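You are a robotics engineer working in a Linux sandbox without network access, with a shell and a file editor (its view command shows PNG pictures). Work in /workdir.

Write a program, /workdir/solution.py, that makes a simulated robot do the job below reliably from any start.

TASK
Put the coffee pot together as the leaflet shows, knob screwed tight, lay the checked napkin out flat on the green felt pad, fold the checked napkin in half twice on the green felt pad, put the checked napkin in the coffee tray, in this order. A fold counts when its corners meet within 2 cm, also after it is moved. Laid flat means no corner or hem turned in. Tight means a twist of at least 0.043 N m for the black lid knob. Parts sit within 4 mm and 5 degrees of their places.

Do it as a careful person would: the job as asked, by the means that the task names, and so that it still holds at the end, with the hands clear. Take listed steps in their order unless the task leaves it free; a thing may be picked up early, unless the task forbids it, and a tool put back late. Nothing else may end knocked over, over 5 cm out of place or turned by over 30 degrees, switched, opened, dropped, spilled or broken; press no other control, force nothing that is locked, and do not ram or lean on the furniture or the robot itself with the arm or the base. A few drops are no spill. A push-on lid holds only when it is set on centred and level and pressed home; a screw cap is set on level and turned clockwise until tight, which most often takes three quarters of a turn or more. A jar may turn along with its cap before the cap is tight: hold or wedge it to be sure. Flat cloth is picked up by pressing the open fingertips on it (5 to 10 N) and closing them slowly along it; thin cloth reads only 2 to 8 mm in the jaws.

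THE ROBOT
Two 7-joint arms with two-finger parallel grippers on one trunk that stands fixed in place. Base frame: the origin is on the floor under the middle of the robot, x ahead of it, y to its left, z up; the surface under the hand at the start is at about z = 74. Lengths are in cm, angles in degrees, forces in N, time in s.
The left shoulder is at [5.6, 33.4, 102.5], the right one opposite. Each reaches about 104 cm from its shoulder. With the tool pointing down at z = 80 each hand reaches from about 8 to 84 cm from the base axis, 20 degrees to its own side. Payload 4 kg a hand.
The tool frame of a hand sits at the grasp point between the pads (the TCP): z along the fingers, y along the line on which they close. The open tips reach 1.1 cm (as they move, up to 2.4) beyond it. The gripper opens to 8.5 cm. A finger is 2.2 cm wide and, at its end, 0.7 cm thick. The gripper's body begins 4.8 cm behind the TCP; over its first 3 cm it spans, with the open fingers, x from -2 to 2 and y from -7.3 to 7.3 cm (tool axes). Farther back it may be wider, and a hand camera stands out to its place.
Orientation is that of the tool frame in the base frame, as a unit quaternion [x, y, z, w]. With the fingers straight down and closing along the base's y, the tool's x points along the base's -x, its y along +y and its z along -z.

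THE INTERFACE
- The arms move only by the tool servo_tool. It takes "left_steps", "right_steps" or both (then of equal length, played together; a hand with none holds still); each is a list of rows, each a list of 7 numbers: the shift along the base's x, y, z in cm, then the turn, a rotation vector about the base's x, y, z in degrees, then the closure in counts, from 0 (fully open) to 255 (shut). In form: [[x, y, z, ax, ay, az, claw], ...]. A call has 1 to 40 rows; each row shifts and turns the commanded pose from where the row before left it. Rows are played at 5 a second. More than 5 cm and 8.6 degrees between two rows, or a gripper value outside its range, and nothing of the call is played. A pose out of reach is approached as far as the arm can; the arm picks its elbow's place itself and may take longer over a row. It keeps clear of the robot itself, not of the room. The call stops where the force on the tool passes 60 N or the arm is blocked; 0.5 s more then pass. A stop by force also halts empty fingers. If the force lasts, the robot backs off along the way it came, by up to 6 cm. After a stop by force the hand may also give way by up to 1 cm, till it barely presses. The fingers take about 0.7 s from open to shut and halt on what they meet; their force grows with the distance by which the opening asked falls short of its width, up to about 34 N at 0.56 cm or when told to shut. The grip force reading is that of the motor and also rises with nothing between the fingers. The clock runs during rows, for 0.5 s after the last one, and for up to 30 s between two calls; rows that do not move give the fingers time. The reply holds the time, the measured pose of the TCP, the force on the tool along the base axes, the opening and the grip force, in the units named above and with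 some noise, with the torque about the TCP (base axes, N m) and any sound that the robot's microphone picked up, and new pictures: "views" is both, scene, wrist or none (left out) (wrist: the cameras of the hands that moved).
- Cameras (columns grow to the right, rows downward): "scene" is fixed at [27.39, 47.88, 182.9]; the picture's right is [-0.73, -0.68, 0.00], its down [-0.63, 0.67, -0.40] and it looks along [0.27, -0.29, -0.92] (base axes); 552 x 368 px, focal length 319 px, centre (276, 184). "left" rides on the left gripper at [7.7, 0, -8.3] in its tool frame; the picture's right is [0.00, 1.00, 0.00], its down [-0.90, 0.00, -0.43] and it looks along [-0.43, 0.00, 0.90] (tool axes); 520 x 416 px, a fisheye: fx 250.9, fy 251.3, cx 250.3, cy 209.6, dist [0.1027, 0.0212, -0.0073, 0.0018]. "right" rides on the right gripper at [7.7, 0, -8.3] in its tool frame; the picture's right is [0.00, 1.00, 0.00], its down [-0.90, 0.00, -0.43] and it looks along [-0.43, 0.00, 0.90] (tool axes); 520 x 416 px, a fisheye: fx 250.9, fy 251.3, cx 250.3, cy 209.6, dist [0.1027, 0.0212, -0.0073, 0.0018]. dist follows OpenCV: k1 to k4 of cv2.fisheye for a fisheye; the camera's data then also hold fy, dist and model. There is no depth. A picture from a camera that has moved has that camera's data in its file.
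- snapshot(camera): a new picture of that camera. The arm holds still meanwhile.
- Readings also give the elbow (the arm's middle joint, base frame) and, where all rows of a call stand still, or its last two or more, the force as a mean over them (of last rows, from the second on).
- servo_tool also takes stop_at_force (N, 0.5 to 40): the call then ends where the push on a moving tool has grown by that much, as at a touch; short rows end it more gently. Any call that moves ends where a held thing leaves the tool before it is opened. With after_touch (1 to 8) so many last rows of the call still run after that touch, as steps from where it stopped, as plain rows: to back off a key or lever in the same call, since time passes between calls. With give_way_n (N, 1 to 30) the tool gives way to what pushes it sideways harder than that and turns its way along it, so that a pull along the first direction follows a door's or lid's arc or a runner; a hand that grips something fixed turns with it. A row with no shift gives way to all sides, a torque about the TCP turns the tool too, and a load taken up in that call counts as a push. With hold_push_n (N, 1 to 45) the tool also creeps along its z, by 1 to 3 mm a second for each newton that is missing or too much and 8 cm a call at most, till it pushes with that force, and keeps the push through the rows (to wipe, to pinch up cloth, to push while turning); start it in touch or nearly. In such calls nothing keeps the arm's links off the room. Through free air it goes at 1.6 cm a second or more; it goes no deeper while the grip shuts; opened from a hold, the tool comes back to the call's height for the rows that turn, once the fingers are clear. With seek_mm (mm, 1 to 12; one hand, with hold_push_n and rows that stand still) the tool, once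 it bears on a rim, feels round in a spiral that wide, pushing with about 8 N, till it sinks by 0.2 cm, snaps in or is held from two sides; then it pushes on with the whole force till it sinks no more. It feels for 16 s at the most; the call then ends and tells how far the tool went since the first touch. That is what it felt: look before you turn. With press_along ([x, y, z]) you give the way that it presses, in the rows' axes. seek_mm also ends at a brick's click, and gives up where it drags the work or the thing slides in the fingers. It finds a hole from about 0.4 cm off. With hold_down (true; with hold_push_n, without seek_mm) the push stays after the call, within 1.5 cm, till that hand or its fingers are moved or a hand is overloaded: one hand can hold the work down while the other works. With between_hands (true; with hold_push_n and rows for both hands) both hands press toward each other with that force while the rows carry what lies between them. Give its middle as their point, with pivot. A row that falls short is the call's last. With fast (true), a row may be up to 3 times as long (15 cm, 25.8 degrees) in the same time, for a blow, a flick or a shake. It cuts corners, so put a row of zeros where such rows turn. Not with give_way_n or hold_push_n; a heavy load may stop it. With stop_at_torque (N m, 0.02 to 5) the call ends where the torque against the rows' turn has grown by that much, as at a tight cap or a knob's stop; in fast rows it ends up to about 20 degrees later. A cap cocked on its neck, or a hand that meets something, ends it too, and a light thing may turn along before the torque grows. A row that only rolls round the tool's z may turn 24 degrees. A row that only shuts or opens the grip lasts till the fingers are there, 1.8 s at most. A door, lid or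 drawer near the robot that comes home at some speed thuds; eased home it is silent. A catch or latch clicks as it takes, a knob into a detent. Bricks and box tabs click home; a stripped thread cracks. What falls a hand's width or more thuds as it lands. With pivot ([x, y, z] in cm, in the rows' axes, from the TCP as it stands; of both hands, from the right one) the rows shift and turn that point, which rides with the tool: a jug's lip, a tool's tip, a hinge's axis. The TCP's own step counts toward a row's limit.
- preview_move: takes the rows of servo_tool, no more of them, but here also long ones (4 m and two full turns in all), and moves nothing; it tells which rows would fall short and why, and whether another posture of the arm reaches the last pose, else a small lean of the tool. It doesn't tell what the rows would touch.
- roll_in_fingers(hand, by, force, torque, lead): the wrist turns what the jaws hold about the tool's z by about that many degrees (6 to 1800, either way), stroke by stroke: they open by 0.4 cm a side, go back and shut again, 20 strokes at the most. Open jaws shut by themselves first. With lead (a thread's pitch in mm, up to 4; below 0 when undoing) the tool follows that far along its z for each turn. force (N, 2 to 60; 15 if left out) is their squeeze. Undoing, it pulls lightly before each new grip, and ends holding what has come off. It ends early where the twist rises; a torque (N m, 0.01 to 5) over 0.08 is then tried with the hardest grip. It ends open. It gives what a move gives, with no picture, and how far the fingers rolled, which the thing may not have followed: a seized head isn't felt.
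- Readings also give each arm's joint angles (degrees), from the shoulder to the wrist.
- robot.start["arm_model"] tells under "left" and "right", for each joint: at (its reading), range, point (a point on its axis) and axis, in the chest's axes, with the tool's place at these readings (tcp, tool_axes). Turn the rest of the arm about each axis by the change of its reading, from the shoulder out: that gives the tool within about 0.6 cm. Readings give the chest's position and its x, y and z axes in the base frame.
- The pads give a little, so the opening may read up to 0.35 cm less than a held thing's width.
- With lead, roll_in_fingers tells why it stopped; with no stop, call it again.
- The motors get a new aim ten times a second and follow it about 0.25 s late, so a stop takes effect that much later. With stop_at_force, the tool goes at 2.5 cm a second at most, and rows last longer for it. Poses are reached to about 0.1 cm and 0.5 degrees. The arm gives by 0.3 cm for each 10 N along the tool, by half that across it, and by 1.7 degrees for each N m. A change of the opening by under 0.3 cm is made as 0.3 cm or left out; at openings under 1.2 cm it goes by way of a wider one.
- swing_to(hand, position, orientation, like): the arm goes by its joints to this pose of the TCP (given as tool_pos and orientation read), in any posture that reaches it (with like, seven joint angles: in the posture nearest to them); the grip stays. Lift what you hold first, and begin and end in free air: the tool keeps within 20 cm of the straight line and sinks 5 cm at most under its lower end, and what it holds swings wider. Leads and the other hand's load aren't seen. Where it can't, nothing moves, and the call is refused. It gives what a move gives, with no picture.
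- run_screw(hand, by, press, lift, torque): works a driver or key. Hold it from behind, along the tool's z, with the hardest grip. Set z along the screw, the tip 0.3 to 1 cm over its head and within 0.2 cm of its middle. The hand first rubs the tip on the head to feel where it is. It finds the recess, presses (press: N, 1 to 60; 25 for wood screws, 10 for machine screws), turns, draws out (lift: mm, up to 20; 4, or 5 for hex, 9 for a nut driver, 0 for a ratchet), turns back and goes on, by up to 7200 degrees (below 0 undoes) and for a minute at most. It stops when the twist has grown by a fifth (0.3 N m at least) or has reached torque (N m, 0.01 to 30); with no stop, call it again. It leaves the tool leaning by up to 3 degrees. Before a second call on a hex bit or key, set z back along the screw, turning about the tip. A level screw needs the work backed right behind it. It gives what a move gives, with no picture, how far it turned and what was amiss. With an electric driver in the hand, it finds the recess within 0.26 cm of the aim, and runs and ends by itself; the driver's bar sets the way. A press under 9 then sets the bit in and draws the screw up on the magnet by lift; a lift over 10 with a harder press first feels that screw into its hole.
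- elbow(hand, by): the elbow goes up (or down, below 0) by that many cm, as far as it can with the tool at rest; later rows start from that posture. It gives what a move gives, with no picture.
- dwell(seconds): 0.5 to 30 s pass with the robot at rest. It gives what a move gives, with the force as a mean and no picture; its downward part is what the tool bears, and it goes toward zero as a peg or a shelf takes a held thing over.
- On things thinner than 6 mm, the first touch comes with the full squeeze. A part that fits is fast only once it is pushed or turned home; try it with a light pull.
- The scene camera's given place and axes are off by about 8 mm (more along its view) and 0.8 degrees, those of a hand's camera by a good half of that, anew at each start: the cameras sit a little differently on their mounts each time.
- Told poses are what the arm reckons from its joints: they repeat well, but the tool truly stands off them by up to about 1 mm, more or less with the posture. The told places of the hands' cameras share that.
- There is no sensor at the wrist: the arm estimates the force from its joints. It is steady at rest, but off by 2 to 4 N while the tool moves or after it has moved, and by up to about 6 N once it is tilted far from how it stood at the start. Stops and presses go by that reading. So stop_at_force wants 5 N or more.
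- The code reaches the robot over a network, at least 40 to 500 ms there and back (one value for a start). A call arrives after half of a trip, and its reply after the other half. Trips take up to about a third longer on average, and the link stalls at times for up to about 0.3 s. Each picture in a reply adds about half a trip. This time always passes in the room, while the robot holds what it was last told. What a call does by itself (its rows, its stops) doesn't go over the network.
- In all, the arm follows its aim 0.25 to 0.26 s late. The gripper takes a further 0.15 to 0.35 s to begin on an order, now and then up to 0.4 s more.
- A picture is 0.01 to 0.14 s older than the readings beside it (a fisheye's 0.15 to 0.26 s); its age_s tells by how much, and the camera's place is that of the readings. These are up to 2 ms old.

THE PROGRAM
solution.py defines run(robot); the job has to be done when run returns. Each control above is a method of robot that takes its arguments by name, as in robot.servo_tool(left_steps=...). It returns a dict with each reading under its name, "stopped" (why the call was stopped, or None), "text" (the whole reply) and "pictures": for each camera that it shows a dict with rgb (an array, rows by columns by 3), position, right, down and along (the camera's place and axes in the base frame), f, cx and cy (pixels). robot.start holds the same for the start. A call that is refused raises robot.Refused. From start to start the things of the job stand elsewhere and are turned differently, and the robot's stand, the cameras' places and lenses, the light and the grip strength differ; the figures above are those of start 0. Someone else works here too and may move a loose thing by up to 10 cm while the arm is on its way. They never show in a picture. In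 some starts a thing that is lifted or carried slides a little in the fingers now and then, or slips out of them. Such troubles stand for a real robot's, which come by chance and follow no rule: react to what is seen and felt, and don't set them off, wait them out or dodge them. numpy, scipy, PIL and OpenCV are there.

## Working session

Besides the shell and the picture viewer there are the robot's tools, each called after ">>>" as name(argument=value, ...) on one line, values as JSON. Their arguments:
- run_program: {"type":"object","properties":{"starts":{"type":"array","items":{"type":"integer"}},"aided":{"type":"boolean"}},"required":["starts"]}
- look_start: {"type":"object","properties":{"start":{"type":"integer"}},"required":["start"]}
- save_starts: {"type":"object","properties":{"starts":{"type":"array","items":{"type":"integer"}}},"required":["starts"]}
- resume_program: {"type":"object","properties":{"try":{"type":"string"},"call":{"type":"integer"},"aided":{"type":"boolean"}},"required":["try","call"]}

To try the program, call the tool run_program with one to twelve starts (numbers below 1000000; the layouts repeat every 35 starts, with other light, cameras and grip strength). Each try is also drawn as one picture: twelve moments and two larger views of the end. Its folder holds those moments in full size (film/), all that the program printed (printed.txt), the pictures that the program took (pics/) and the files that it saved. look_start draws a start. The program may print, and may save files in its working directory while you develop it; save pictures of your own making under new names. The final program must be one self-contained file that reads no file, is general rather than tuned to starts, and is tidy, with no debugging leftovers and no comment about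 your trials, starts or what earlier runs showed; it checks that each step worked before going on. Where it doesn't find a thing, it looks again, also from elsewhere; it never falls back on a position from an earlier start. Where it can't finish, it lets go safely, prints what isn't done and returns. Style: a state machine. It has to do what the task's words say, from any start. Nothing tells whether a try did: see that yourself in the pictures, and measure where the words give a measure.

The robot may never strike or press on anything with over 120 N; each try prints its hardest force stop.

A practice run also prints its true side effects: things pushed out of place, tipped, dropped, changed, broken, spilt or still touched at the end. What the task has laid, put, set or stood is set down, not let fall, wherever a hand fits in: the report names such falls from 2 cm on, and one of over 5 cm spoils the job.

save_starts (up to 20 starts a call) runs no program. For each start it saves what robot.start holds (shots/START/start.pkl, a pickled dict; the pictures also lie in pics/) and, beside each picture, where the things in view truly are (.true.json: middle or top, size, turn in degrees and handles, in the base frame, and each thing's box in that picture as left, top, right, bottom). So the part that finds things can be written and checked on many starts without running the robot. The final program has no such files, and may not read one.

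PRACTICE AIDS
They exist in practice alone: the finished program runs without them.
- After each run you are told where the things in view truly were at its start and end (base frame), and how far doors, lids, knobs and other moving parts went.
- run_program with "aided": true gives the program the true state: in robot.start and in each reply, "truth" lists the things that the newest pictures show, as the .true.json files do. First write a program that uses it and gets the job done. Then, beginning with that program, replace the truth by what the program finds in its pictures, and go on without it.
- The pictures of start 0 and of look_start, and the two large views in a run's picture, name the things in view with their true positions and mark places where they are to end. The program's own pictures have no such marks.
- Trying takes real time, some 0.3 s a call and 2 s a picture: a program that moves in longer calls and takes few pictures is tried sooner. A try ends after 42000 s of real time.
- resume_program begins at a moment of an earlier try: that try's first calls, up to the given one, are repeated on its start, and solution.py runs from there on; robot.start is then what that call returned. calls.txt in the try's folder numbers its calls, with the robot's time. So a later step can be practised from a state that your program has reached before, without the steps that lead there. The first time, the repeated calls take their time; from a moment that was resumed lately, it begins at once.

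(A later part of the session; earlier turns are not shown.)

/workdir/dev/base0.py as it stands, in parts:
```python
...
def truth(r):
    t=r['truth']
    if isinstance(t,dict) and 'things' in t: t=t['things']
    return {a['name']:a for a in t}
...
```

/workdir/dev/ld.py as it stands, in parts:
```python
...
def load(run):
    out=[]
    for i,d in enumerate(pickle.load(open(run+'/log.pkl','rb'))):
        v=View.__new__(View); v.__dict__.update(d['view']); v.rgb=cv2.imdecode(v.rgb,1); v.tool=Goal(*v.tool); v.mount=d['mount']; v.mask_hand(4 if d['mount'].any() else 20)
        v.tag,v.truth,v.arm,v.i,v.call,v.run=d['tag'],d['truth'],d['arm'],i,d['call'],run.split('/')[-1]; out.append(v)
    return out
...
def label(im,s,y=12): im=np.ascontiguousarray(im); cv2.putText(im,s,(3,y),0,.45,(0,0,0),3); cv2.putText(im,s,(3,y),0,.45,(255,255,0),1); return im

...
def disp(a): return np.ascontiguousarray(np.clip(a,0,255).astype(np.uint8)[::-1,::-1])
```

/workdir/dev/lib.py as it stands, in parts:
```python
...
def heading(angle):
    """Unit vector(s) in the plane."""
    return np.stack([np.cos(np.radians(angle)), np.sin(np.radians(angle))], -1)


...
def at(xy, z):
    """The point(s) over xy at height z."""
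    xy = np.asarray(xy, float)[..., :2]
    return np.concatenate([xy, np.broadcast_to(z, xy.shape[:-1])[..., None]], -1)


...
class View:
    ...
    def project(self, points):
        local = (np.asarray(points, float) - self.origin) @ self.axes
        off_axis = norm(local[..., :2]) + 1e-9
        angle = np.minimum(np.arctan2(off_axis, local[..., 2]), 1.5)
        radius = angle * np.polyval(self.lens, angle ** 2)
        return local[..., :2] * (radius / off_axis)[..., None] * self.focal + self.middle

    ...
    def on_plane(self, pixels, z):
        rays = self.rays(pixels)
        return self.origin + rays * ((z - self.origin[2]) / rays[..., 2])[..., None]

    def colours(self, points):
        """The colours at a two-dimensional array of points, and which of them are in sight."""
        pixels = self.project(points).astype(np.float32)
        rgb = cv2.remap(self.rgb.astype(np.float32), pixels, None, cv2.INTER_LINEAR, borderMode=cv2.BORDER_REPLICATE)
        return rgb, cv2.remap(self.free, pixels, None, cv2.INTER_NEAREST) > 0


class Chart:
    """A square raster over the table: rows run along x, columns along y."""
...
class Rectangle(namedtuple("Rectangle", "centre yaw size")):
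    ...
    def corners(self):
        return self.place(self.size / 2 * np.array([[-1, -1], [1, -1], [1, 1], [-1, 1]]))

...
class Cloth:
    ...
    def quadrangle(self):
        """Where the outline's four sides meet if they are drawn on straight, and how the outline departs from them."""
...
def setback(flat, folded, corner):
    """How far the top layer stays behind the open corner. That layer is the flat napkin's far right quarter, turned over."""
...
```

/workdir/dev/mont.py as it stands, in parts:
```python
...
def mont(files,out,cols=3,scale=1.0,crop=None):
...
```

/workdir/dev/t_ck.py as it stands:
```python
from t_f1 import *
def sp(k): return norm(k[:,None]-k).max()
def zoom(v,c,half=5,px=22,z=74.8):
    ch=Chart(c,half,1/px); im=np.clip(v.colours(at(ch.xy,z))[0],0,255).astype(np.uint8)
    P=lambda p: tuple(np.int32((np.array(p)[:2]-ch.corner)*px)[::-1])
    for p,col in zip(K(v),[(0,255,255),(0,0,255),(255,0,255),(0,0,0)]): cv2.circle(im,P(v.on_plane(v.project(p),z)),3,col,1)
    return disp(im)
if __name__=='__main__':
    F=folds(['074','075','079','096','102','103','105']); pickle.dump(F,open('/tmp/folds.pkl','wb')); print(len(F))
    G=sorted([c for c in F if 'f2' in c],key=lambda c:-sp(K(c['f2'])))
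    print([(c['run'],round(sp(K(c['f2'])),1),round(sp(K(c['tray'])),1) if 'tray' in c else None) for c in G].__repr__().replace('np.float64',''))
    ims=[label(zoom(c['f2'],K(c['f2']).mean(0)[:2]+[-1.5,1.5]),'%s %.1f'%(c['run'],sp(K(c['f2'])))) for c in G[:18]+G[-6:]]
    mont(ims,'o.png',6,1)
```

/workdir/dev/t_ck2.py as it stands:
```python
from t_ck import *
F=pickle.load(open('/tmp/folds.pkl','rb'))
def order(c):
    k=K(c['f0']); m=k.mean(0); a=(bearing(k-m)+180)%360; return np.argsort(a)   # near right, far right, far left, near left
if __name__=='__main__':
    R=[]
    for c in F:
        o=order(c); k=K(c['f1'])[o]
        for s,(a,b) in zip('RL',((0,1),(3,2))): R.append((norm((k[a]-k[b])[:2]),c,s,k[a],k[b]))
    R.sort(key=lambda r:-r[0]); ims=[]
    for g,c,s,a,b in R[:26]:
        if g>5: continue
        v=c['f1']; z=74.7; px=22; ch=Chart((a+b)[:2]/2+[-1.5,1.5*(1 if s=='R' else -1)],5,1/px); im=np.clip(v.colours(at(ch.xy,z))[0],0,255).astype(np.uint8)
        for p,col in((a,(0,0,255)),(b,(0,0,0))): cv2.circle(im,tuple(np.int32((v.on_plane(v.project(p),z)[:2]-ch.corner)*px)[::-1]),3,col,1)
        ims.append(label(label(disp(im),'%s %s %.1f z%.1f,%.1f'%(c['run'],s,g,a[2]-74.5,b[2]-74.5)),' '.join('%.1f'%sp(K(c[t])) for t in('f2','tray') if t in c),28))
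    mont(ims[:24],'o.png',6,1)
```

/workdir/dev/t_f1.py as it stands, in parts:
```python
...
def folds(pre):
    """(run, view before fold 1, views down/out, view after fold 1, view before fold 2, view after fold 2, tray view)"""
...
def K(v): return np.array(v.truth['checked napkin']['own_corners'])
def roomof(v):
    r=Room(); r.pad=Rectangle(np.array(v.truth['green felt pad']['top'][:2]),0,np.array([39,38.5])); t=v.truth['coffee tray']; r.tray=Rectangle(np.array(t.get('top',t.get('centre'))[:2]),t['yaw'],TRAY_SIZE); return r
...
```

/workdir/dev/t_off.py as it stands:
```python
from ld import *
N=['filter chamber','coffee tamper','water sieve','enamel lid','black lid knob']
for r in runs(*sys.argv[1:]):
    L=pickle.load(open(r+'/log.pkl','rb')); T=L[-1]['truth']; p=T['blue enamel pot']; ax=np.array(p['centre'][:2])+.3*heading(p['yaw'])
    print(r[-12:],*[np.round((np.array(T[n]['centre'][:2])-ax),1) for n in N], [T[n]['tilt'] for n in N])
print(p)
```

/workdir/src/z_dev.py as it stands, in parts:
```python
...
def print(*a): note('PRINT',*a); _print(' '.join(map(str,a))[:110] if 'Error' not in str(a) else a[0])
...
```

>>> run_program(starts=[192,193,194,210,211,212,213,214,215,216,217,218], aided=true)

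```text
start 192: the program ran to its end; ended at 984 s after 379 calls; force stops 0; side effects: none; picture: runs/106_start192/film.png
truly, at the start (base frame, cm): blue enamel pot middle [65.5, 29.9, 80.1], turned -178.0 degrees; filter chamber middle [50.5, 47.7, 78.0], turned 176.0 degrees; coffee tamper middle [72.4, 46.0, 76.7], turned -47.0 degrees; water sieve middle [70.3, 60.0, 74.9], turned 90.0 degrees; enamel lid middle [44.5, 30.9, 75.5], turned 14.0 degrees; black lid knob middle [61.5, 39.9, 75.1], turned -170.0 degrees; checked napkin middle [50.1, -22.1, 75.9], its own corners [[45.6, -11.6, 74.5], [42.9, -19.5, 75.1], [47.4, -23.9, 78.1], [55.0, -15.7, 74.1]], 21% lying open; green felt pad top [58.0, 5.3, 74.4], turned -90.0 degrees; coffee tray top [74.8, -31.8, 74.5], turned -84.0 degrees; coffee tray middle [74.8, -31.8, 75.5], turned -84.0 degrees
truly, at the end (base frame, cm): blue enamel pot middle [65.5, 30.0, 80.0], turned -178.0 degrees; filter chamber middle [65.2, 29.9, 88.6], turned 154.0 degrees; enamel lid middle [65.3, 29.9, 93.5], turned 146.0 degrees; black lid knob middle [65.3, 29.9, 95.7], turned -18.0 degrees; checked napkin middle [73.6, -30.6, 74.8], its own corners [[81.9, -24.8, 74.9], [81.7, -24.0, 75.1], [81.6, -24.7, 74.6], [82.2, -25.0, 74.9]], 26% lying open; green felt pad top [58.0, 5.3, 74.4], turned -90.0 degrees; coffee tray top [74.8, -31.8, 74.5], turned -84.0 degrees; coffee tray middle [74.8, -31.8, 75.5], turned -84.0 degrees

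start 193: the program ran to its end; ended at 1893 s after 712 calls; force stops 0; side effects: none; picture: runs/106_start193/film.png
truly, at the start (base frame, cm): blue enamel pot middle [71.5, 40.7, 80.0], turned 17.0 degrees; filter chamber middle [75.7, 61.2, 78.0], turned -126.0 degrees; coffee tamper middle [38.7, 58.3, 76.7], turned 105.0 degrees; water sieve middle [52.5, 56.2, 74.9], turned -135.0 degrees; enamel lid middle [45.9, 38.2, 75.5], turned -34.0 degrees; black lid knob middle [62.3, 62.1, 75.1], turned -148.0 degrees; checked napkin middle [51.1, -16.0, 75.8], its own corners [[46.0, -4.3, 74.4], [42.3, -10.6, 74.5], [58.5, -19.0, 74.1], [57.2, -12.3, 74.1]], 25% lying open; green felt pad top [58.0, 15.3, 74.4], turned -90.0 degrees; coffee tray top [83.0, -19.7, 74.5], turned -115.0 degrees
truly, at the end (base frame, cm): blue enamel pot middle [71.5, 40.7, 80.0], turned 16.0 degrees; filter chamber middle [71.8, 40.7, 88.6], turned -86.0 degrees; water sieve middle [71.9, 40.7, 91.9], turned 105.0 degrees; enamel lid middle [71.9, 40.7, 93.5], turned 141.0 degrees; black lid knob middle [71.9, 40.7, 95.7], turned 118.0 degrees; checked napkin middle [83.4, -19.6, 74.9], its own corners [[92.4, -14.0, 74.6], [92.4, -14.8, 74.9], [91.5, -13.9, 75.8], [91.7, -15.9, 75.9]], 26% lying open; green felt pad top [58.0, 15.3, 74.4], turned -90.0 degrees; coffee tray top [83.0, -19.7, 74.5], turned -115.0 degrees
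offer: stopped in row 7 (left hand): the held thing left the tool; the commanded pose is now the measured one
lay_by_two: the fingers do not hold the cloth
the corners of the fold do not meet
lay_by_two: the fingers do not hold the cloth
lay_by_two: the fingers do not hold the cloth
the napkin does not lie folded in the tray

start 194: the program ran to its end; ended at 1802 s after 663 calls; force stops 0; side effects: none; picture: runs/106_start194/film.png
truly, at the start (base frame, cm): blue enamel pot middle [71.3, 37.1, 80.0], turned 5.0 degrees; filter chamber middle [74.3, 50.6, 78.0], turned -101.0 degrees; coffee tamper middle [41.0, 57.2, 76.7], turned 55.0 degrees; water sieve middle [48.2, 42.4, 74.9], turned 158.0 degrees; enamel lid middle [68.7, 66.0, 75.5], turned -87.0 degrees; black lid knob middle [58.2, 49.2, 75.1], turned 119.0 degrees; checked napkin middle [48.9, -19.9, 75.5], its own corners [[40.8, -10.1, 74.1], [38.7, -20.4, 74.3], [56.4, -21.4, 74.1], [49.0, -15.1, 74.4]], 23% lying open; green felt pad top [58.0, 10.3, 74.4], turned -90.0 degrees; coffee tray top [83.3, -21.7, 74.5], turned -62.0 degrees
truly, at the end (base frame, cm): blue enamel pot middle [71.3, 37.1, 80.0], turned 4.0 degrees; filter chamber middle [71.7, 37.1, 88.6], turned -112.0 degrees; water sieve middle [71.8, 37.2, 91.9], turned 127.0 degrees; enamel lid middle [71.9, 37.1, 93.5], turned 61.0 degrees; black lid knob middle [71.9, 37.1, 95.7], turned 28.0 degrees; checked napkin middle [82.7, -21.3, 74.7], its own corners [[86.7, -11.9, 74.7], [87.3, -12.0, 74.7], [87.7, -12.8, 75.1], [87.2, -12.5, 75.3]], 27% lying open; green felt pad top [58.0, 10.3, 74.4], turned -90.0 degrees; coffee tray top [83.3, -21.7, 74.5], turned -62.0 degrees
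the napkin does not lie folded in the tray
the corners of the fold do not meet

start 210: the program ran to its end; ended at 957 s after 376 calls; force stops 0; side effects: none; picture: runs/106_start210/film.png
truly, at the start (base frame, cm): blue enamel pot middle [68.5, 41.0, 80.0], turned 4.0 degrees; filter chamber middle [67.9, 66.3, 78.0], turned -10.0 degrees; coffee tamper middle [57.4, 54.8, 76.7], turned -101.0 degrees; water sieve middle [46.2, 59.4, 74.9], turned 87.0 degrees; enamel lid middle [40.1, 39.5, 75.5], turned -43.0 degrees; black lid knob middle [46.9, 68.3, 75.1], turned 116.0 degrees; checked napkin middle [49.2, -12.9, 75.8], its own corners [[43.3, -4.1, 74.1], [40.6, -12.7, 74.6], [50.3, -15.0, 79.6], [51.6, -5.1, 74.1]], 20% lying open; green felt pad top [58.0, 15.3, 74.4], turned -90.0 degrees; coffee tray top [84.9, -15.4, 74.5], turned -112.0 degrees
truly, at the end (base frame, cm): blue enamel pot middle [68.5, 41.0, 80.0], turned 4.0 degrees; filter chamber middle [68.8, 41.0, 88.6], turned -41.0 degrees; water sieve middle [69.0, 41.0, 91.9], turned 34.0 degrees; enamel lid middle [69.1, 40.9, 93.5], turned 125.0 degrees; black lid knob middle [69.1, 40.9, 95.7], turned 3.0 degrees; checked napkin middle [85.6, -15.6, 74.7], its own corners [[93.5, -10.0, 75.0], [93.9, -9.3, 74.9], [93.7, -9.3, 74.9], [94.0, -9.4, 75.0]], 26% lying open; green felt pad top [58.0, 15.3, 74.4], turned -90.0 degrees; coffee tray top [84.9, -15.4, 74.5], turned -112.0 degrees
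lay_by_two: the fingers do not hold the cloth
lay_by_two: the fingers do not hold the cloth

start 211: the program ran to its end; ended at 1116 s after 422 calls; force stops 0; side effects: none; picture: runs/106_start211/film.png
truly, at the start (base frame, cm): blue enamel pot middle [65.6, 41.9, 80.0], turned -3.0 degrees; filter chamber middle [72.8, 59.4, 78.0], turned 3.0 degrees; coffee tamper middle [58.7, 53.6, 76.7], turned -78.0 degrees; water sieve middle [44.7, 63.5, 74.9], turned 30.0 degrees; enamel lid middle [44.8, 42.1, 75.5], turned -172.0 degrees; black lid knob middle [55.6, 72.8, 75.1], turned -65.0 degrees; checked napkin middle [49.9, -21.1, 75.7], its own corners [[43.6, -12.6, 74.4], [40.6, -18.7, 75.1], [61.1, -23.3, 74.1], [53.5, -15.2, 74.1]], 23% lying open; green felt pad top [58.0, 15.3, 74.4], turned -90.0 degrees; coffee tray top [83.2, -15.6, 74.5], turned -86.0 degrees
truly, at the end (base frame, cm): blue enamel pot middle [65.6, 42.0, 80.0], turned -3.0 degrees; filter chamber middle [65.9, 42.0, 88.6], turned 5.0 degrees; enamel lid middle [65.9, 41.9, 93.5], turned -108.0 degrees; black lid knob middle [65.9, 41.9, 95.7], turned -150.0 degrees; checked napkin middle [84.5, -16.2, 74.8], its own corners [[90.1, -8.0, 75.7], [89.8, -7.6, 75.0], [90.3, -7.4, 75.1], [90.3, -7.8, 75.1]], 26% lying open; green felt pad top [58.0, 15.3, 74.4], turned -90.0 degrees; coffee tray top [83.2, -15.6, 74.5], turned -86.0 degrees
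pick: the lid is not where it was
lay_by_two: the fingers do not hold the cloth
lay_by_two: the fingers do not hold the cloth
lay_by_two: the fingers do not hold the cloth
lay_by_two: no clear way for the left hand

start 212: the program ran to its end; ended at 920 s after 373 calls; force stops 0; side effects: none; picture: runs/106_start212/film.png
truly, at the start (base frame, cm): blue enamel pot middle [73.8, 36.0, 80.0], turned 4.0 degrees; filter chamber middle [73.4, 59.9, 78.0], turned 114.0 degrees; coffee tamper middle [58.1, 40.0, 76.7], turned -81.0 degrees; water sieve middle [55.2, 61.4, 74.9], turned -57.0 degrees; enamel lid middle [46.5, 34.7, 75.5], turned 156.0 degrees; black lid knob middle [70.5, 48.4, 75.1], turned -158.0 degrees; checked napkin middle [56.4, -25.2, 75.9], its own corners [[50.4, -14.8, 74.1], [46.7, -23.6, 74.9], [62.7, -26.1, 75.9], [57.3, -21.1, 74.4]], 20% lying open; green felt pad top [63.0, 10.3, 74.4], turned -90.0 degrees; coffee tray top [82.4, -24.2, 74.5], turned -65.0 degrees
truly, at the end (base frame, cm): blue enamel pot middle [72.1, 38.9, 80.0], turned 5.0 degrees; filter chamber middle [72.6, 38.9, 88.6], turned 117.0 degrees; enamel lid middle [72.6, 38.9, 93.5], turned -25.0 degrees; black lid knob middle [72.6, 38.9, 95.7], turned 14.0 degrees; checked napkin middle [82.1, -24.3, 74.7], its own corners [[86.5, -15.6, 75.1], [86.9, -15.4, 75.0], [86.8, -14.8, 74.9], [87.4, -15.6, 74.9]], 26% lying open; green felt pad top [63.0, 10.3, 74.4], turned -90.0 degrees; coffee tray top [82.4, -24.2, 74.5], turned -65.0 degrees
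draw_pot: the pot is not where it was

start 213: the program ran to its end; ended at 1039 s after 383 calls; force stops 0; side effects: none; picture: runs/106_start213/film.png
truly, at the start (base frame, cm): blue enamel pot middle [65.5, 25.6, 80.0], turned 5.0 degrees; filter chamber middle [74.2, 49.6, 78.0], turned -169.0 degrees; coffee tamper middle [51.0, 38.2, 76.7], turned -113.0 degrees; water sieve middle [55.7, 50.9, 74.9], turned -74.0 degrees; enamel lid middle [47.4, 23.9, 75.5], turned 102.0 degrees; black lid knob middle [43.2, 39.4, 75.1], turned 148.0 degrees; checked napkin middle [47.8, -29.4, 75.9], its own corners [[45.2, -19.9, 74.1], [38.5, -26.3, 74.2], [52.6, -30.5, 77.5], [50.9, -24.6, 74.7]], 19% lying open; green felt pad top [58.0, 0.3, 74.4], turned -90.0 degrees; coffee tray top [77.7, -37.0, 74.5], turned -113.0 degrees; coffee tray middle [77.7, -37.0, 75.5], turned -113.0 degrees
truly, at the end (base frame, cm): blue enamel pot middle [65.5, 25.6, 80.0], turned 5.0 degrees; filter chamber middle [65.7, 25.6, 88.6], turned 170.0 degrees; water sieve middle [65.7, 25.5, 91.9], turned -127.0 degrees; enamel lid middle [65.7, 25.6, 93.5], turned 38.0 degrees; black lid knob middle [65.7, 25.6, 95.7], turned 52.0 degrees; checked napkin middle [77.5, -36.3, 74.8], its own corners [[86.8, -33.0, 75.5], [86.4, -32.0, 74.6], [86.4, -32.0, 75.1], [87.3, -32.4, 75.0]], 27% lying open; green felt pad top [58.0, 0.3, 74.4], turned -90.0 degrees; coffee tray top [77.7, -37.0, 74.5], turned -113.0 degrees; coffee tray middle [77.7, -37.0, 75.5], turned -113.0 degrees
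lay_by_two: no clear way for the left hand
lay_by_two: the fingers do not hold the cloth
lay_by_two: the fingers do not hold the cloth

start 214: the program ran to its end; ended at 2071 s after 790 calls; force stops 0; side effects: none; picture: runs/106_start214/film.png
truly, at the start (base frame, cm): blue enamel pot middle [62.9, 25.7, 80.0], turned 3.0 degrees; filter chamber middle [74.4, 39.5, 78.0], turned -179.0 degrees; coffee tamper middle [64.3, 53.5, 76.7], turned -34.0 degrees; water sieve middle [44.0, 41.1, 74.9], turned 82.0 degrees; enamel lid middle [44.2, 28.9, 75.5], turned -4.0 degrees; black lid knob middle [60.3, 38.9, 75.1], turned -51.0 degrees; checked napkin middle [48.8, -38.3, 75.7], its own corners [[39.8, -28.1, 77.2], [38.9, -34.6, 75.0], [57.0, -41.7, 74.1], [51.0, -33.8, 74.7]], 25% lying open; green felt pad top [58.0, 0.3, 74.4], turned -90.0 degrees; coffee tray top [80.2, -31.1, 74.5], turned -54.0 degrees
truly, at the end (base frame, cm): blue enamel pot middle [62.9, 25.7, 80.0], turned 3.0 degrees; filter chamber middle [63.3, 25.7, 88.6], turned 156.0 degrees; water sieve middle [63.2, 25.7, 91.9], turned -95.0 degrees; enamel lid middle [63.3, 25.7, 93.5], turned 161.0 degrees; black lid knob middle [63.3, 25.7, 95.7], turned -168.0 degrees; checked napkin middle [78.4, -30.5, 75.0], its own corners [[82.0, -21.5, 75.5], [82.9, -21.2, 74.8], [82.1, -21.4, 75.0], [83.0, -22.0, 75.1]], 25% lying open; green felt pad top [58.0, 0.3, 74.4], turned -90.0 degrees; coffee tray top [80.2, -31.1, 74.5], turned -54.0 degrees
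pick: the filter chamber is not where it was
lay_by_one: the fingers do not hold the cloth
the napkin does not lie folded in the tray
lay_by_two: the fingers do not hold the cloth
the corners of the fold do not meet
lay_by_two: the fingers do not hold the cloth
lay_by_two: the fingers do not hold the cloth

start 215: the program ran to its end; ended at 1198 s after 419 calls; force stops 0; side effects: none; picture: runs/106_start215/film.png
truly, at the start (base frame, cm): blue enamel pot middle [67.5, 29.8, 80.0], turned 24.0 degrees; filter chamber middle [75.0, 46.5, 78.0], turned 94.0 degrees; coffee tamper middle [61.5, 45.4, 76.7], turned 124.0 degrees; water sieve middle [51.8, 60.1, 74.9], turned -166.0 degrees; enamel lid middle [47.2, 35.0, 75.5], turned -18.0 degrees; black lid knob middle [51.9, 47.5, 75.1], turned -37.0 degrees; checked napkin middle [56.9, -21.4, 75.5], its own corners [[49.5, -11.1, 74.5], [47.5, -18.6, 75.4], [66.1, -27.6, 74.1], [58.1, -14.6, 75.8]], 24% lying open; green felt pad top [63.0, 5.3, 74.4], turned -90.0 degrees; coffee tray top [89.7, -28.6, 74.5], turned -68.0 degrees
truly, at the end (base frame, cm): blue enamel pot middle [67.5, 29.9, 80.0], turned 24.0 degrees; filter chamber middle [67.9, 29.9, 88.6], turned 73.0 degrees; water sieve middle [67.9, 29.8, 91.9], turned 45.0 degrees; enamel lid middle [67.8, 29.9, 93.5], turned 151.0 degrees; black lid knob middle [67.8, 29.9, 95.7], turned -133.0 degrees; checked napkin middle [89.9, -28.0, 74.8], its own corners [[94.4, -19.7, 75.2], [94.3, -18.9, 75.2], [94.7, -19.0, 75.2], [94.8, -18.9, 74.7]], 26% lying open; green felt pad top [63.0, 5.3, 74.4], turned -90.0 degrees; coffee tray top [89.7, -28.6, 74.5], turned -68.0 degrees
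lay_by_two: the fingers do not hold the cloth
lay_by_two: the fingers do not hold the cloth
lay_by_two: the fingers do not hold the cloth

start 216: the program ran to its end; ended at 1166 s after 441 calls; force stops 0; side effects: none; picture: runs/106_start216/film.png
truly, at the start (base frame, cm): blue enamel pot middle [65.7, 30.9, 80.0], turned -23.0 degrees; filter chamber middle [64.2, 56.2, 78.0], turned -9.0 degrees; coffee tamper middle [59.9, 45.7, 76.7], turned 90.0 degrees; water sieve middle [45.4, 42.1, 74.9], turned -94.0 degrees; enamel lid middle [45.1, 28.4, 75.5], turned -84.0 degrees; black lid knob middle [46.5, 54.9, 75.1], turned 83.0 degrees; checked napkin middle [48.2, -25.6, 76.1], its own corners [[44.6, -15.5, 74.1], [42.4, -24.4, 76.1], [49.9, -27.5, 78.4], [50.7, -18.9, 75.2]], 19% lying open; green felt pad top [58.0, 5.3, 74.4], turned -90.0 degrees; coffee tray top [82.0, -27.7, 74.5], turned -59.0 degrees
truly, at the end (base frame, cm): blue enamel pot middle [65.7, 30.8, 80.0], turned -23.0 degrees; filter chamber middle [65.9, 30.7, 88.6], turned -39.0 degrees; water sieve middle [66.0, 30.6, 91.9], turned -135.0 degrees; enamel lid middle [66.1, 30.6, 93.5], turned 92.0 degrees; black lid knob middle [66.1, 30.6, 95.7], turned -27.0 degrees; checked napkin middle [81.2, -27.1, 74.8], its own corners [[85.4, -17.4, 74.8], [86.3, -18.9, 75.1], [85.9, -17.9, 75.2], [85.7, -18.1, 74.7]], 26% lying open; green felt pad top [58.0, 5.3, 74.4], turned -90.0 degrees; coffee tray top [82.0, -27.7, 74.5], turned -59.0 degrees
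lay_by_two: the fingers do not hold the cloth
lay_by_two: the fingers do not hold the cloth
lay_by_two: the fingers do not hold the cloth
lay_by_two: the fingers do not hold the cloth

start 217: the program ran to its end; ended at 1242 s after 460 calls; force stops 0; side effects: none; picture: runs/106_start217/film.png
truly, at the start (base frame, cm): blue enamel pot middle [68.4, 40.0, 80.0], turned -3.0 degrees; filter chamber middle [67.9, 52.7, 78.0], turned -81.0 degrees; coffee tamper middle [50.1, 54.6, 76.7], turned 36.0 degrees; water sieve middle [50.0, 67.5, 74.9], turned 104.0 degrees; enamel lid middle [46.3, 39.4, 75.5], turned -94.0 degrees; black lid knob middle [62.7, 63.2, 75.1], turned 28.0 degrees; checked napkin middle [48.9, -18.4, 76.1], its own corners [[41.9, -8.6, 74.1], [40.3, -19.7, 74.1], [50.7, -18.5, 80.0], [50.6, -11.0, 74.1]], 20% lying open; green felt pad top [58.0, 15.3, 74.4], turned -90.0 degrees; coffee tray top [75.4, -18.1, 74.5], turned -87.0 degrees
truly, at the end (base frame, cm): blue enamel pot middle [68.4, 40.0, 80.0], turned -3.0 degrees; filter chamber middle [68.9, 40.0, 88.6], turned -92.0 degrees; water sieve middle [68.9, 40.0, 91.9], turned 28.0 degrees; enamel lid middle [68.9, 39.9, 93.5], turned 114.0 degrees; black lid knob middle [68.9, 39.9, 95.7], turned -72.0 degrees; checked napkin middle [74.7, -17.9, 74.8], its own corners [[81.6, -10.5, 74.8], [82.0, -11.2, 75.6], [82.1, -10.6, 75.3], [82.0, -10.4, 74.9]], 27% lying open; green felt pad top [58.0, 15.3, 74.4], turned -90.0 degrees; coffee tray top [75.4, -18.1, 74.5], turned -87.0 degrees; coffee tray middle [75.4, -18.1, 75.5], turned -87.0 degrees
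lay_by_two: the fingers do not hold the cloth
lay_by_two: the fingers do not hold the cloth
lay_by_two: the fingers do not hold the cloth

start 218: the program ran to its end; ended at 1385 s after 546 calls; force stops 0; side effects: none; picture: runs/106_start218/film.png
truly, at the start (base frame, cm): blue enamel pot middle [70.8, 23.2, 80.0], turned 0.0 degrees; filter chamber middle [67.5, 35.0, 78.0], turned -90.0 degrees; coffee tamper middle [74.7, 47.2, 76.7], turned 142.0 degrees; water sieve middle [50.7, 42.6, 74.9], turned 95.0 degrees; enamel lid middle [52.0, 21.6, 75.5], turned -84.0 degrees; black lid knob middle [51.5, 30.7, 75.1], turned 150.0 degrees; checked napkin middle [51.8, -40.8, 75.6], its own corners [[45.0, -32.5, 74.1], [41.5, -40.5, 75.0], [62.3, -44.3, 74.2], [52.2, -35.5, 74.8]], 23% lying open; green felt pad top [58.0, -4.7, 74.4], turned -90.0 degrees; coffee tray top [87.5, -28.6, 74.5], turned -118.0 degrees
truly, at the end (base frame, cm): blue enamel pot middle [70.8, 23.2, 80.0], turned 0.0 degrees; filter chamber middle [71.1, 23.1, 88.6], turned -105.0 degrees; water sieve middle [71.2, 23.1, 91.9], turned -150.0 degrees; enamel lid middle [71.1, 23.1, 93.5], turned -110.0 degrees; black lid knob middle [71.1, 23.1, 95.7], turned 80.0 degrees; checked napkin middle [87.6, -26.9, 74.8], its own corners [[96.4, -21.9, 74.7], [96.9, -22.6, 74.6], [96.8, -22.7, 75.2], [96.3, -21.6, 74.6]], 27% lying open; green felt pad top [58.0, -4.7, 74.4], turned -90.0 degrees; coffee tray top [87.5, -28.6, 74.5], turned -118.0 degrees
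offer: stopped in row 8 (left hand): the held thing left the tool; the commanded pose is now the measured one
the corners of the fold do not meet
```

```bash
cd /workdir/dev; python3 t_fo.py 106 | sed 's/g0[.0-9,]* //g'; python3 t_off.py 106; python3 t_sm.py 106; for s in 193 194 214 218; do echo == $s; grep -E "SETBACK|TRAY|PRINT the|FOLD2" ../runs/106_start$s/log.txt | sed 's/\[\[.*\]\]//' | cut -c1-110 | uniq -f1 -w12; done
```

```text
106/192 L[-0.5  1.1  1.0] R[ 0.4  0.3  0.2] | n[ 0.1  0.0  0.1] f[-1.1 -0.2 -0.6] d[ 0.1 -0.4  0.2] =1.3 | 1.2 1.2 1.2 1.1
106/193 L[-0.3  0.6  0.1] R[ 0.0 -0.4  0.7] | n[ 0.2 -0.2 -0.1] f[-0.4 -0.6  0.1] d[-0.6 -0.8  0.1] =1.4 L[ 0.1  0.4  0.8] R[-0.4 -1.2  0.3] | n[ 0.8  0.2 -0.3] f[-0.4  0.4 -0.4] d[-0.5 -0.5  0.5] =1.3 | 0.9 1.2 1.3 1.6 L[ 0.6 -0.4  0.3] R[-1.0 -1.6  0.5] | g1.12,0.2 n[ 1.1  0.6 -0.8] f[-0.6 -0.7  0.4] d[ 0.1  0.8  0.6] =1.7 | 1.7 1.7 1.7 2.4
106/194 L[ 0.4 -0.1  0.0] R[-0.1 -0.9 -0.3] | n[ 0.9  0.3 -0.3] f[-0.1 -0.5  0.0] d[-0.6 -0.0  0.7] =1.4 | 0.8 1.2 1.3 2.0 L[ 1.1 -0.4  0.5] R[-0.2 -0.3  0.8] | n[ 0.7  0.3 -0.9] f[ 0.0 -0.9  0.2] d[-0.8 -1.1  0.5] =2.3 L[-0.3  0.7 -0.4] R[-0.4 -0.9  0.6] | n[ 0.5  0.6  0.2] f[-0.5 -0.6  0.0] d[-0.2 -0.3  0.5] =1.2 | 1.1 1.7 1.6 1.4
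106/210 L[-0.1  0.4  0.2] R[ 0.0 -0.5  0.8] | n[ 0.1 -0.2 -0.1] f[-0.1 -0.2  0.0] d[ 0.2 -0.1  0.2] =0.4 | 0.6 0.6 0.7 0.8
106/211 L[ 0.6  0.5  0.7] R[ 0.0 -0.1  0.8] | n[ 0.0  0.3  0.6] f[-0.5  0.5 -0.2] d[ 0.1 -0.2  0.4] =0.9 | 0.9 1.1 1.1 0.9
106/212 L[-0.2  2.0 -0.4] R[ 0.9  0.4  0.0] | n[ 0.3  0.9 -0.1] f[-1.7 -0.4  0.3] d[ 0.6  0.5  0.3] =1.9 | 1.7 1.6 1.7 1.0
106/213 L[ 0.0  0.4  0.8] R[ 0.4 -0.4  0.4] | n[ 0.1 -0.6 -0.4] f[-0.2  0.0 -0.6] d[ 0.1 -0.5  0.7] =1.2 | 1.1 1.2 1.1 1.4
106/214 L[-0.3  0.5  0.8] R[ 0.3 -0.4  0.2] | n[ 0.1 -0.1 -0.2] f[-0.5 -0.1 -0.4] d[ 0.5  0.2  0.3] =1.0 | 1.0 0.7 0.7 0.9 L[ 0.2  0.3  0.2] R[-0.6 -0.7 -0.2] | n[ 0.5  0.6  0.1] f[ 0.2  0.2 -0.1] d[-0.4 -0.5  0.3] =1.2 L[ 0.4  0.3  0.3] R[-0.4 -0.3  0.0] | n[ 0.5  1.0  0.2] f[-0.1  0.8  0.0] d[ 0.2  0.1  0.7] =1.3 | 1.1 1.4 1.4 1.2
106/215 L[-0.2  0.4  0.7] R[ 0.7  0.0  0.3] | n[-0.3  0.4  0.1] f[-0.3  0.0 -0.1] d[ 0.5  0.5  0.1] =0.9 | 0.9 0.6 0.5 1.0
106/216 L[ 0.1 -0.7  0.8] R[ 0.4 -0.9  0.1] | n[ 0.9 -0.2  0.0] f[-0.7 -0.2  0.0] d[-0.4 -0.6  0.5] =1.4 | 1.4 1.8 1.8 1.8
106/217 L[ 0.2  0.6  0.8] R[ 0.4 -0.3  0.7] | n[ 0.3 -0.4 -0.5] f[-0.6  0.4  0.0] d[ 0.1 -0.3  0.9] =1.2 | 0.9 1.1 1.1 1.1
106/218 L[ 0.8 -0.8  0.9] R[ 0.0  0.0  1.3] | n[-0.6 -0.1  0.8] f[-0.7 -1.8  0.0] d[-0.7 -1.3  0.4] =2.8 L[ 1.0 -0.2  0.2] R[-0.2 -0.2  0.9] | n[ 0.0 -0.2 -0.7] f[-0.2 -0.9  0.0] d[ 0.3 -0.6  0.3] =1.2 | 1.3 1.6 1.5 1.3
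L [ 0.1  0.4  0.5] [ 0.5  0.6  0.4]
R [ 0.0 -0.4  0.4] [ 0.5  0.5  0.4]
2 [ 0.1 -0.3  0.4] [ 0.4  0.5  0.2]
106_start192 [-0.  -0.1] [-0.  -0.2] [ 0.2 -0.1] [ 0.1 -0.1] [ 0.1 -0.1] [0, 0, 0, 0, 0]
106_start193 [ 0.  -0.1] [0.1 0. ] [ 0.1 -0.1] [ 0.1 -0.1] [ 0.1 -0.1] [0, 0, 0, 0, 0]
106_start194 [ 0.1 -0. ] [ 0.2 -0. ] [0.2 0.1] [ 0.3 -0. ] [ 0.3 -0. ] [0, 0, 0, 0, 0]
106_start210 [ 0. -0.] [ 0.1 -0. ] [ 0.2 -0. ] [ 0.3 -0.1] [ 0.3 -0.1] [0, 0, 0, 0, 0]
106_start211 [0. 0.] [0.1 0. ] [0.1 0. ] [ 0.  -0.1] [ 0.  -0.1] [0, 0, 0, 0, 0]
106_start212 [ 0.2 -0. ] [0.2 0.1] [0.3 0.1] [ 0.2 -0. ] [ 0.2 -0. ] [0, 0, 0, 0, 0]
106_start213 [-0.1 -0. ] [ 0.  -0.1] [-0.1 -0.1] [-0.1 -0. ] [-0.1 -0. ] [0, 0, 0, 0, 0]
106_start214 [ 0.1 -0. ] [0.2 0.1] [ 0. -0.] [ 0.1 -0. ] [ 0.1 -0. ] [0, 0, 0, 0, 0]
106_start215 [ 0.1 -0.1] [ 0.1 -0.2] [ 0.1 -0.2] [ 0.  -0.1] [ 0.  -0.1] [0, 0, 0, 0, 0]
106_start216 [-0.1  0. ] [-0.2 -0.1] [ 0.  -0.1] [ 0.1 -0.1] [ 0.1 -0.1] [0, 0, 0, 0, 0]
106_start217 [0.2 0. ] [ 0.3 -0.1] [0.2 0. ] [ 0.2 -0.1] [ 0.2 -0.1] [0, 0, 0, 0, 0]
106_start218 [ 0.  -0.1] [-0.1  0. ] [ 0.1 -0.1] [ 0.  -0.1] [ 0.  -0.1] [0, 0, 0, 0, 0]
{'name': 'blue enamel pot', 'centre': [70.8, 23.2, 80.0], 'size': [19.3, 11.0, 12.0], 'yaw': 0.0, 'tilt': 0, 'foot_top_z': [74.0, 86.0]}
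106/192  1 2 2 (6,2,8^,10)2 (2,8^,10,7)S2 (2,2^,10,6)S0 (2,1^,9,4)OK
106/193  1 2 2x 2 (15,4,12,2)Q (13,5,10,4)S0 (10,6,3^,4)S0 (10,5,5^,5)OK 1 1 2 2 2x 2 2x 2 (3,18^,7^,5)Q (4,21^,7^,4)S1 (4,3^,5^,5)OK 1 2 2 (3^,21^,3,3)S1 (2^,6,4,3)OK
106/194  1 2 2 (2,11,10,2^)S1 (1,9,7,2^)Q (2,6,6,1^)OK 1 2 2 2 2 (5,2,12,9)S0 (5,2,7,4)OK 1 1 2 2 (9,8,8^,2)Q (10,8,8^,2)S0 (3,9,2^,2)S0 (3,9,2^,2)OK
106/210  1 2 2x 2x 2 2 (4,8,10^,8)S0 (4,8,2^,8)OK
106/211  1 2 2x 2 2x 2x 2x 2 2 (9,4,19^,5)S0 (5,4,6^,5)OK
106/212  1 2 2 (8,2,11^,3)S0 (7,2,6^,3)OK
106/213  1 2x 2 2x 2x 2 2 (8,8,21^,4)S0 (6,7,6,5)OK
106/214  1x 1 2 2 (5,10,21^,4)Q (6,9,23^,7)S1 (7,10,3^,5)S0 (6,9,3^,5)OK 1 2 2 2x 2 2 (9,14^,9,2)Q (9,17^,8,3)2 (9,1^,8^,6)Q (11,8,8^,5)S0 (7,5,1^,6)OK 1 2x 2 2x 2 (10^,9,21^,5)2 (6,2,7^,14^)S3 (6,6,4,12^)Q (5,5,5,13^)S0 (6,5,4,9)OK
106/215  1 2x 2 2 2x 2 2x 2 2 (3,9^,3,7)S0 (2,4^,3,6)OK
106/216  1 2 2 2x 2x 2x 2 2x 2 2 (4^,13^,1^,13)S1 (3^,3^,2,7)OK
106/217  1 2 2 (3,6,24^,10)S1 (3,5,2^,10)S0 (3,6,1^,10)2x (17,5,1^,5)2 (5,14^,6^,5)Q (6,14^,6^,5)2x (8,15^,5^,16)2 (8,4,24^,9)Q (12,4,23^,10)2x (14,3,23^,9)2 (2,12,6^,9)S0 (2,5,5^,8)OK
106/218  1 2 2 (1,20^,13^,1^)S4 (1,12^,5^,3^)Q (1,13^,5^,5^)S3 Q 2 (5,8,5,7)S2 (3,1,4,9)Q (5,2,3,10)OK 1 1 1 1 2 2 (8,10,10,1)S2 (4,3,9,2)Q (3,4,8,1)OK
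== 193
[823|1476] FOLD2 gaps 1.39 hems [15.44 16.4  15.82 15.53] miss [0.07 0.66 0.28 0.22] 0.29 
[823|1476] SETBACK [0.95 0.89]
[823|1476] PRINT the corners of the fold do not meet
[1370|2825] FOLD2 gaps 1.33 hems [15.6  15.76 15.6  15.97] miss [0.33 0.37 0.18 0.4 ] 0.21 
[1370|2825] SETBACK [0.98 0.75]
[1378|2833] FOLD2 gaps 1.33 hems [15.48 15.83 15.54 15.99] miss [0.2  0.37 0.2  0.45] 0.22 
[1465|3136] SETBACK [0.94 3.11]
[1465|3136] TRAY 0.96 1.58  256.70 -0.67 [-0.08 -1.02] Rectangle(centre=array([ 83.70345306, -20.07530975]), y
[1465|3136] PRINT the napkin does not lie folded in the tray
[1789|3709] FOLD2 gaps 1.66 hems [15.25 15.76 15.85 16.04] miss [0.09 0.7  0.33 0.48] 0.29 
[1789|3709] SETBACK [0.98 0.66]
[1797|3717] FOLD2 gaps 1.66 hems [15.31 15.76 15.71 15.96] miss [0.12 0.79 0.22 0.45] 0.27 
[1883|3927] SETBACK [0.93 1.46]
[1883|3927] TRAY 0.96 2.41  245.70 -0.42 [ 0.02 -0.51] Rectangle(centre=array([ 83.31334686, -19.63428116]), y
== 194
[743|1350] FOLD2 gaps 1.42 hems [15.36 15.56 15.63 16.03] miss [0.37 0.34 0.24 0.3 ] 0.27 
[743|1350] SETBACK [0.98 0.8 ]
[751|1358] FOLD2 gaps 1.42 hems [15.39 15.52 15.62 16.02] miss [0.41 0.38 0.22 0.26] 0.31 
[839|1623] SETBACK [0.96 1.32]
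[839|1624] TRAY 0.96 1.96  257.85 -0.34 [-0.29 -0.37] Rectangle(centre=array([ 82.89842987, -21.59621429]), ya
[839|1624] PRINT the napkin does not lie folded in the tray
[1280|2834] FOLD2 gaps 2.26 hems [15.62 16.65 16.03 15.78] miss [0.39 0.83 0.52 0.44] 0.37 
[1280|2834] SETBACK [0.99 1.14]
[1280|2834] PRINT the corners of the fold do not meet
[1695|3617] FOLD2 gaps 1.21 hems [15.77 16.07 15.27 15.76] miss [0.4  0.76 0.23 0.1 ] 0.32 
[1695|3617] SETBACK [0.98 0.88]
[1703|3624] FOLD2 gaps 1.21 hems [15.75 16.16 15.28 15.79] miss [0.29 0.8  0.24 0.12] 0.33 
[1792|3852] SETBACK [0.97 0.87]
[1792|3852] TRAY 0.96 1.40  259.11 -0.36 [-0.42 -0.54] Rectangle(centre=array([ 82.62129211, -21.63977051]), y
== 214
[830|1476] FOLD2 gaps 0.97 hems [15.7  15.68 16.04 16.39] miss [0.43 0.36 0.38 0.25] 0.35 
[830|1476] SETBACK [0.98 0.28]
[838|1484] FOLD2 gaps 0.97 hems [15.8  15.63 15.99 16.33] miss [0.45 0.33 0.38 0.25] 0.26 
[921|1756] SETBACK [0.83 2.62]
[921|1756] TRAY 0.78 0.88  240.07 -0.86 [-0.52 -0.94] Rectangle(centre=array([ 78.65844727, -30.86196899]), ya
[921|1756] PRINT the napkin does not lie folded in the tray
[1476|3122] FOLD2 gaps 1.18 hems [15.69 16.5  16.29 15.84] miss [0.41 0.74 0.88 0.16] 0.44 
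[1476|3122] SETBACK [0.96 0.74]
[1476|3122] PRINT the corners of the fold do not meet
[1970|3961] FOLD2 gaps 1.34 hems [15.76 15.54 15.9  16.2 ] miss [0.38 0.73 0.03 0.68] 0.21 
[1970|3961] SETBACK [0.98 0.41]
[1977|3967] FOLD2 gaps 1.34 hems [15.93 15.53 15.81 16.21] miss [0.4  0.72 0.05 0.56] 0.30 
[2062|4205] SETBACK [0.95 0.55]
[2062|4206] TRAY 0.95 1.19  246.94 -0.32 [-1.08 -1.2 ] Rectangle(centre=array([ 78.29826355, -30.83191299]), y
== 218
[850|1519] FOLD2 gaps 2.76 hems [15.74 16.71 16.04 15.77] miss [0.32 0.87 0.69 0.41] 0.47 
[850|1519] SETBACK [0.92 1.4 ]
[850|1519] PRINT the corners of the fold do not meet
[1286|2686] FOLD2 gaps 1.24 hems [15.63 16.32 15.73 15.99] miss [0.32 0.41 0.82 0.16] 0.23 
[1286|2686] SETBACK [0.96 0.09]
[1294|2694] FOLD2 gaps 1.24 hems [15.76 16.31 15.76 15.91] miss [0.32 0.46 0.78 0.23] 0.26 
[1378|3002] SETBACK [0.95 0.94]
[1378|3002] TRAY 0.95 1.35  262.57 -0.33 [1.33 0.62] Rectangle(centre=array([ 87.60532379, -26.83841324]), yaw
```

```bash
cd /workdir/dev; cat > t_ck7.py <<'E'
from t_ck import *
F=pickle.load(open('/tmp/folds.pkl','rb')); F=[c for c in F if c['run'][:3] not in sys.argv[1:]]
for c in folds(sys.argv[1:]):
    for t in('f0','f1','t1','f2','t2','tray'):
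        if t in c:
            v=c[t]
            try:
                cl=(StowedCloth if t=='tray' else Cloth)(v,roomof(v).tray.centre if t=='tray' else np.array(v.truth['checked napkin']['centre'][:2]),roomof(v)); c['s'+t]=cl.quadrangle(); c['o'+t]=cl.outline
            except Exception as e: print(c['run'],t,e)
    F.append(c)
pickle.dump(F,open('/tmp/folds.pkl','wb'))
E
python3 t_ck7.py 106; cat > t_ck8.py <<'E'
from t_ck2 import *
from types import SimpleNamespace as NS
ims=[]
for c in F:
    if c['run'] in('106/193','106/214','106/194','106/216','105/178') and 'tray' in c:
        v=c['tray']; s=c['stray']; px=13; ch=Chart(s.centre,13,1/px); im=np.clip(v.colours(at(ch.xy,74.5))[0],0,255).astype(np.uint8)
        P=lambda p: tuple(np.int32((np.array(p)[:2]-ch.corner)*px)[::-1])
        for p in c['otray'][::2]: cv2.circle(im,P(p),0,(0,255,0),-1)
        for p in s.corners: cv2.circle(im,P(p),3,(0,0,255),1)
        for p in K(v): cv2.circle(im,P(v.on_plane(v.project(p),74.5)),3,(0,255,255),1)
        j=np.argmax(s.corners@heading(40)); sb=setback(NS(view=c['f0'],quadrangle=lambda:c['sf0']),NS(view=v,centre=s.centre),s.corners[j])
        ims.append(label(disp(im),'%s %.1f sb %.1f'%(c['run'],sp(K(v)),sb)))
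mont(ims,'o.png',4,1)
E
python3 t_ck8.py
```

```text
(no output)
```

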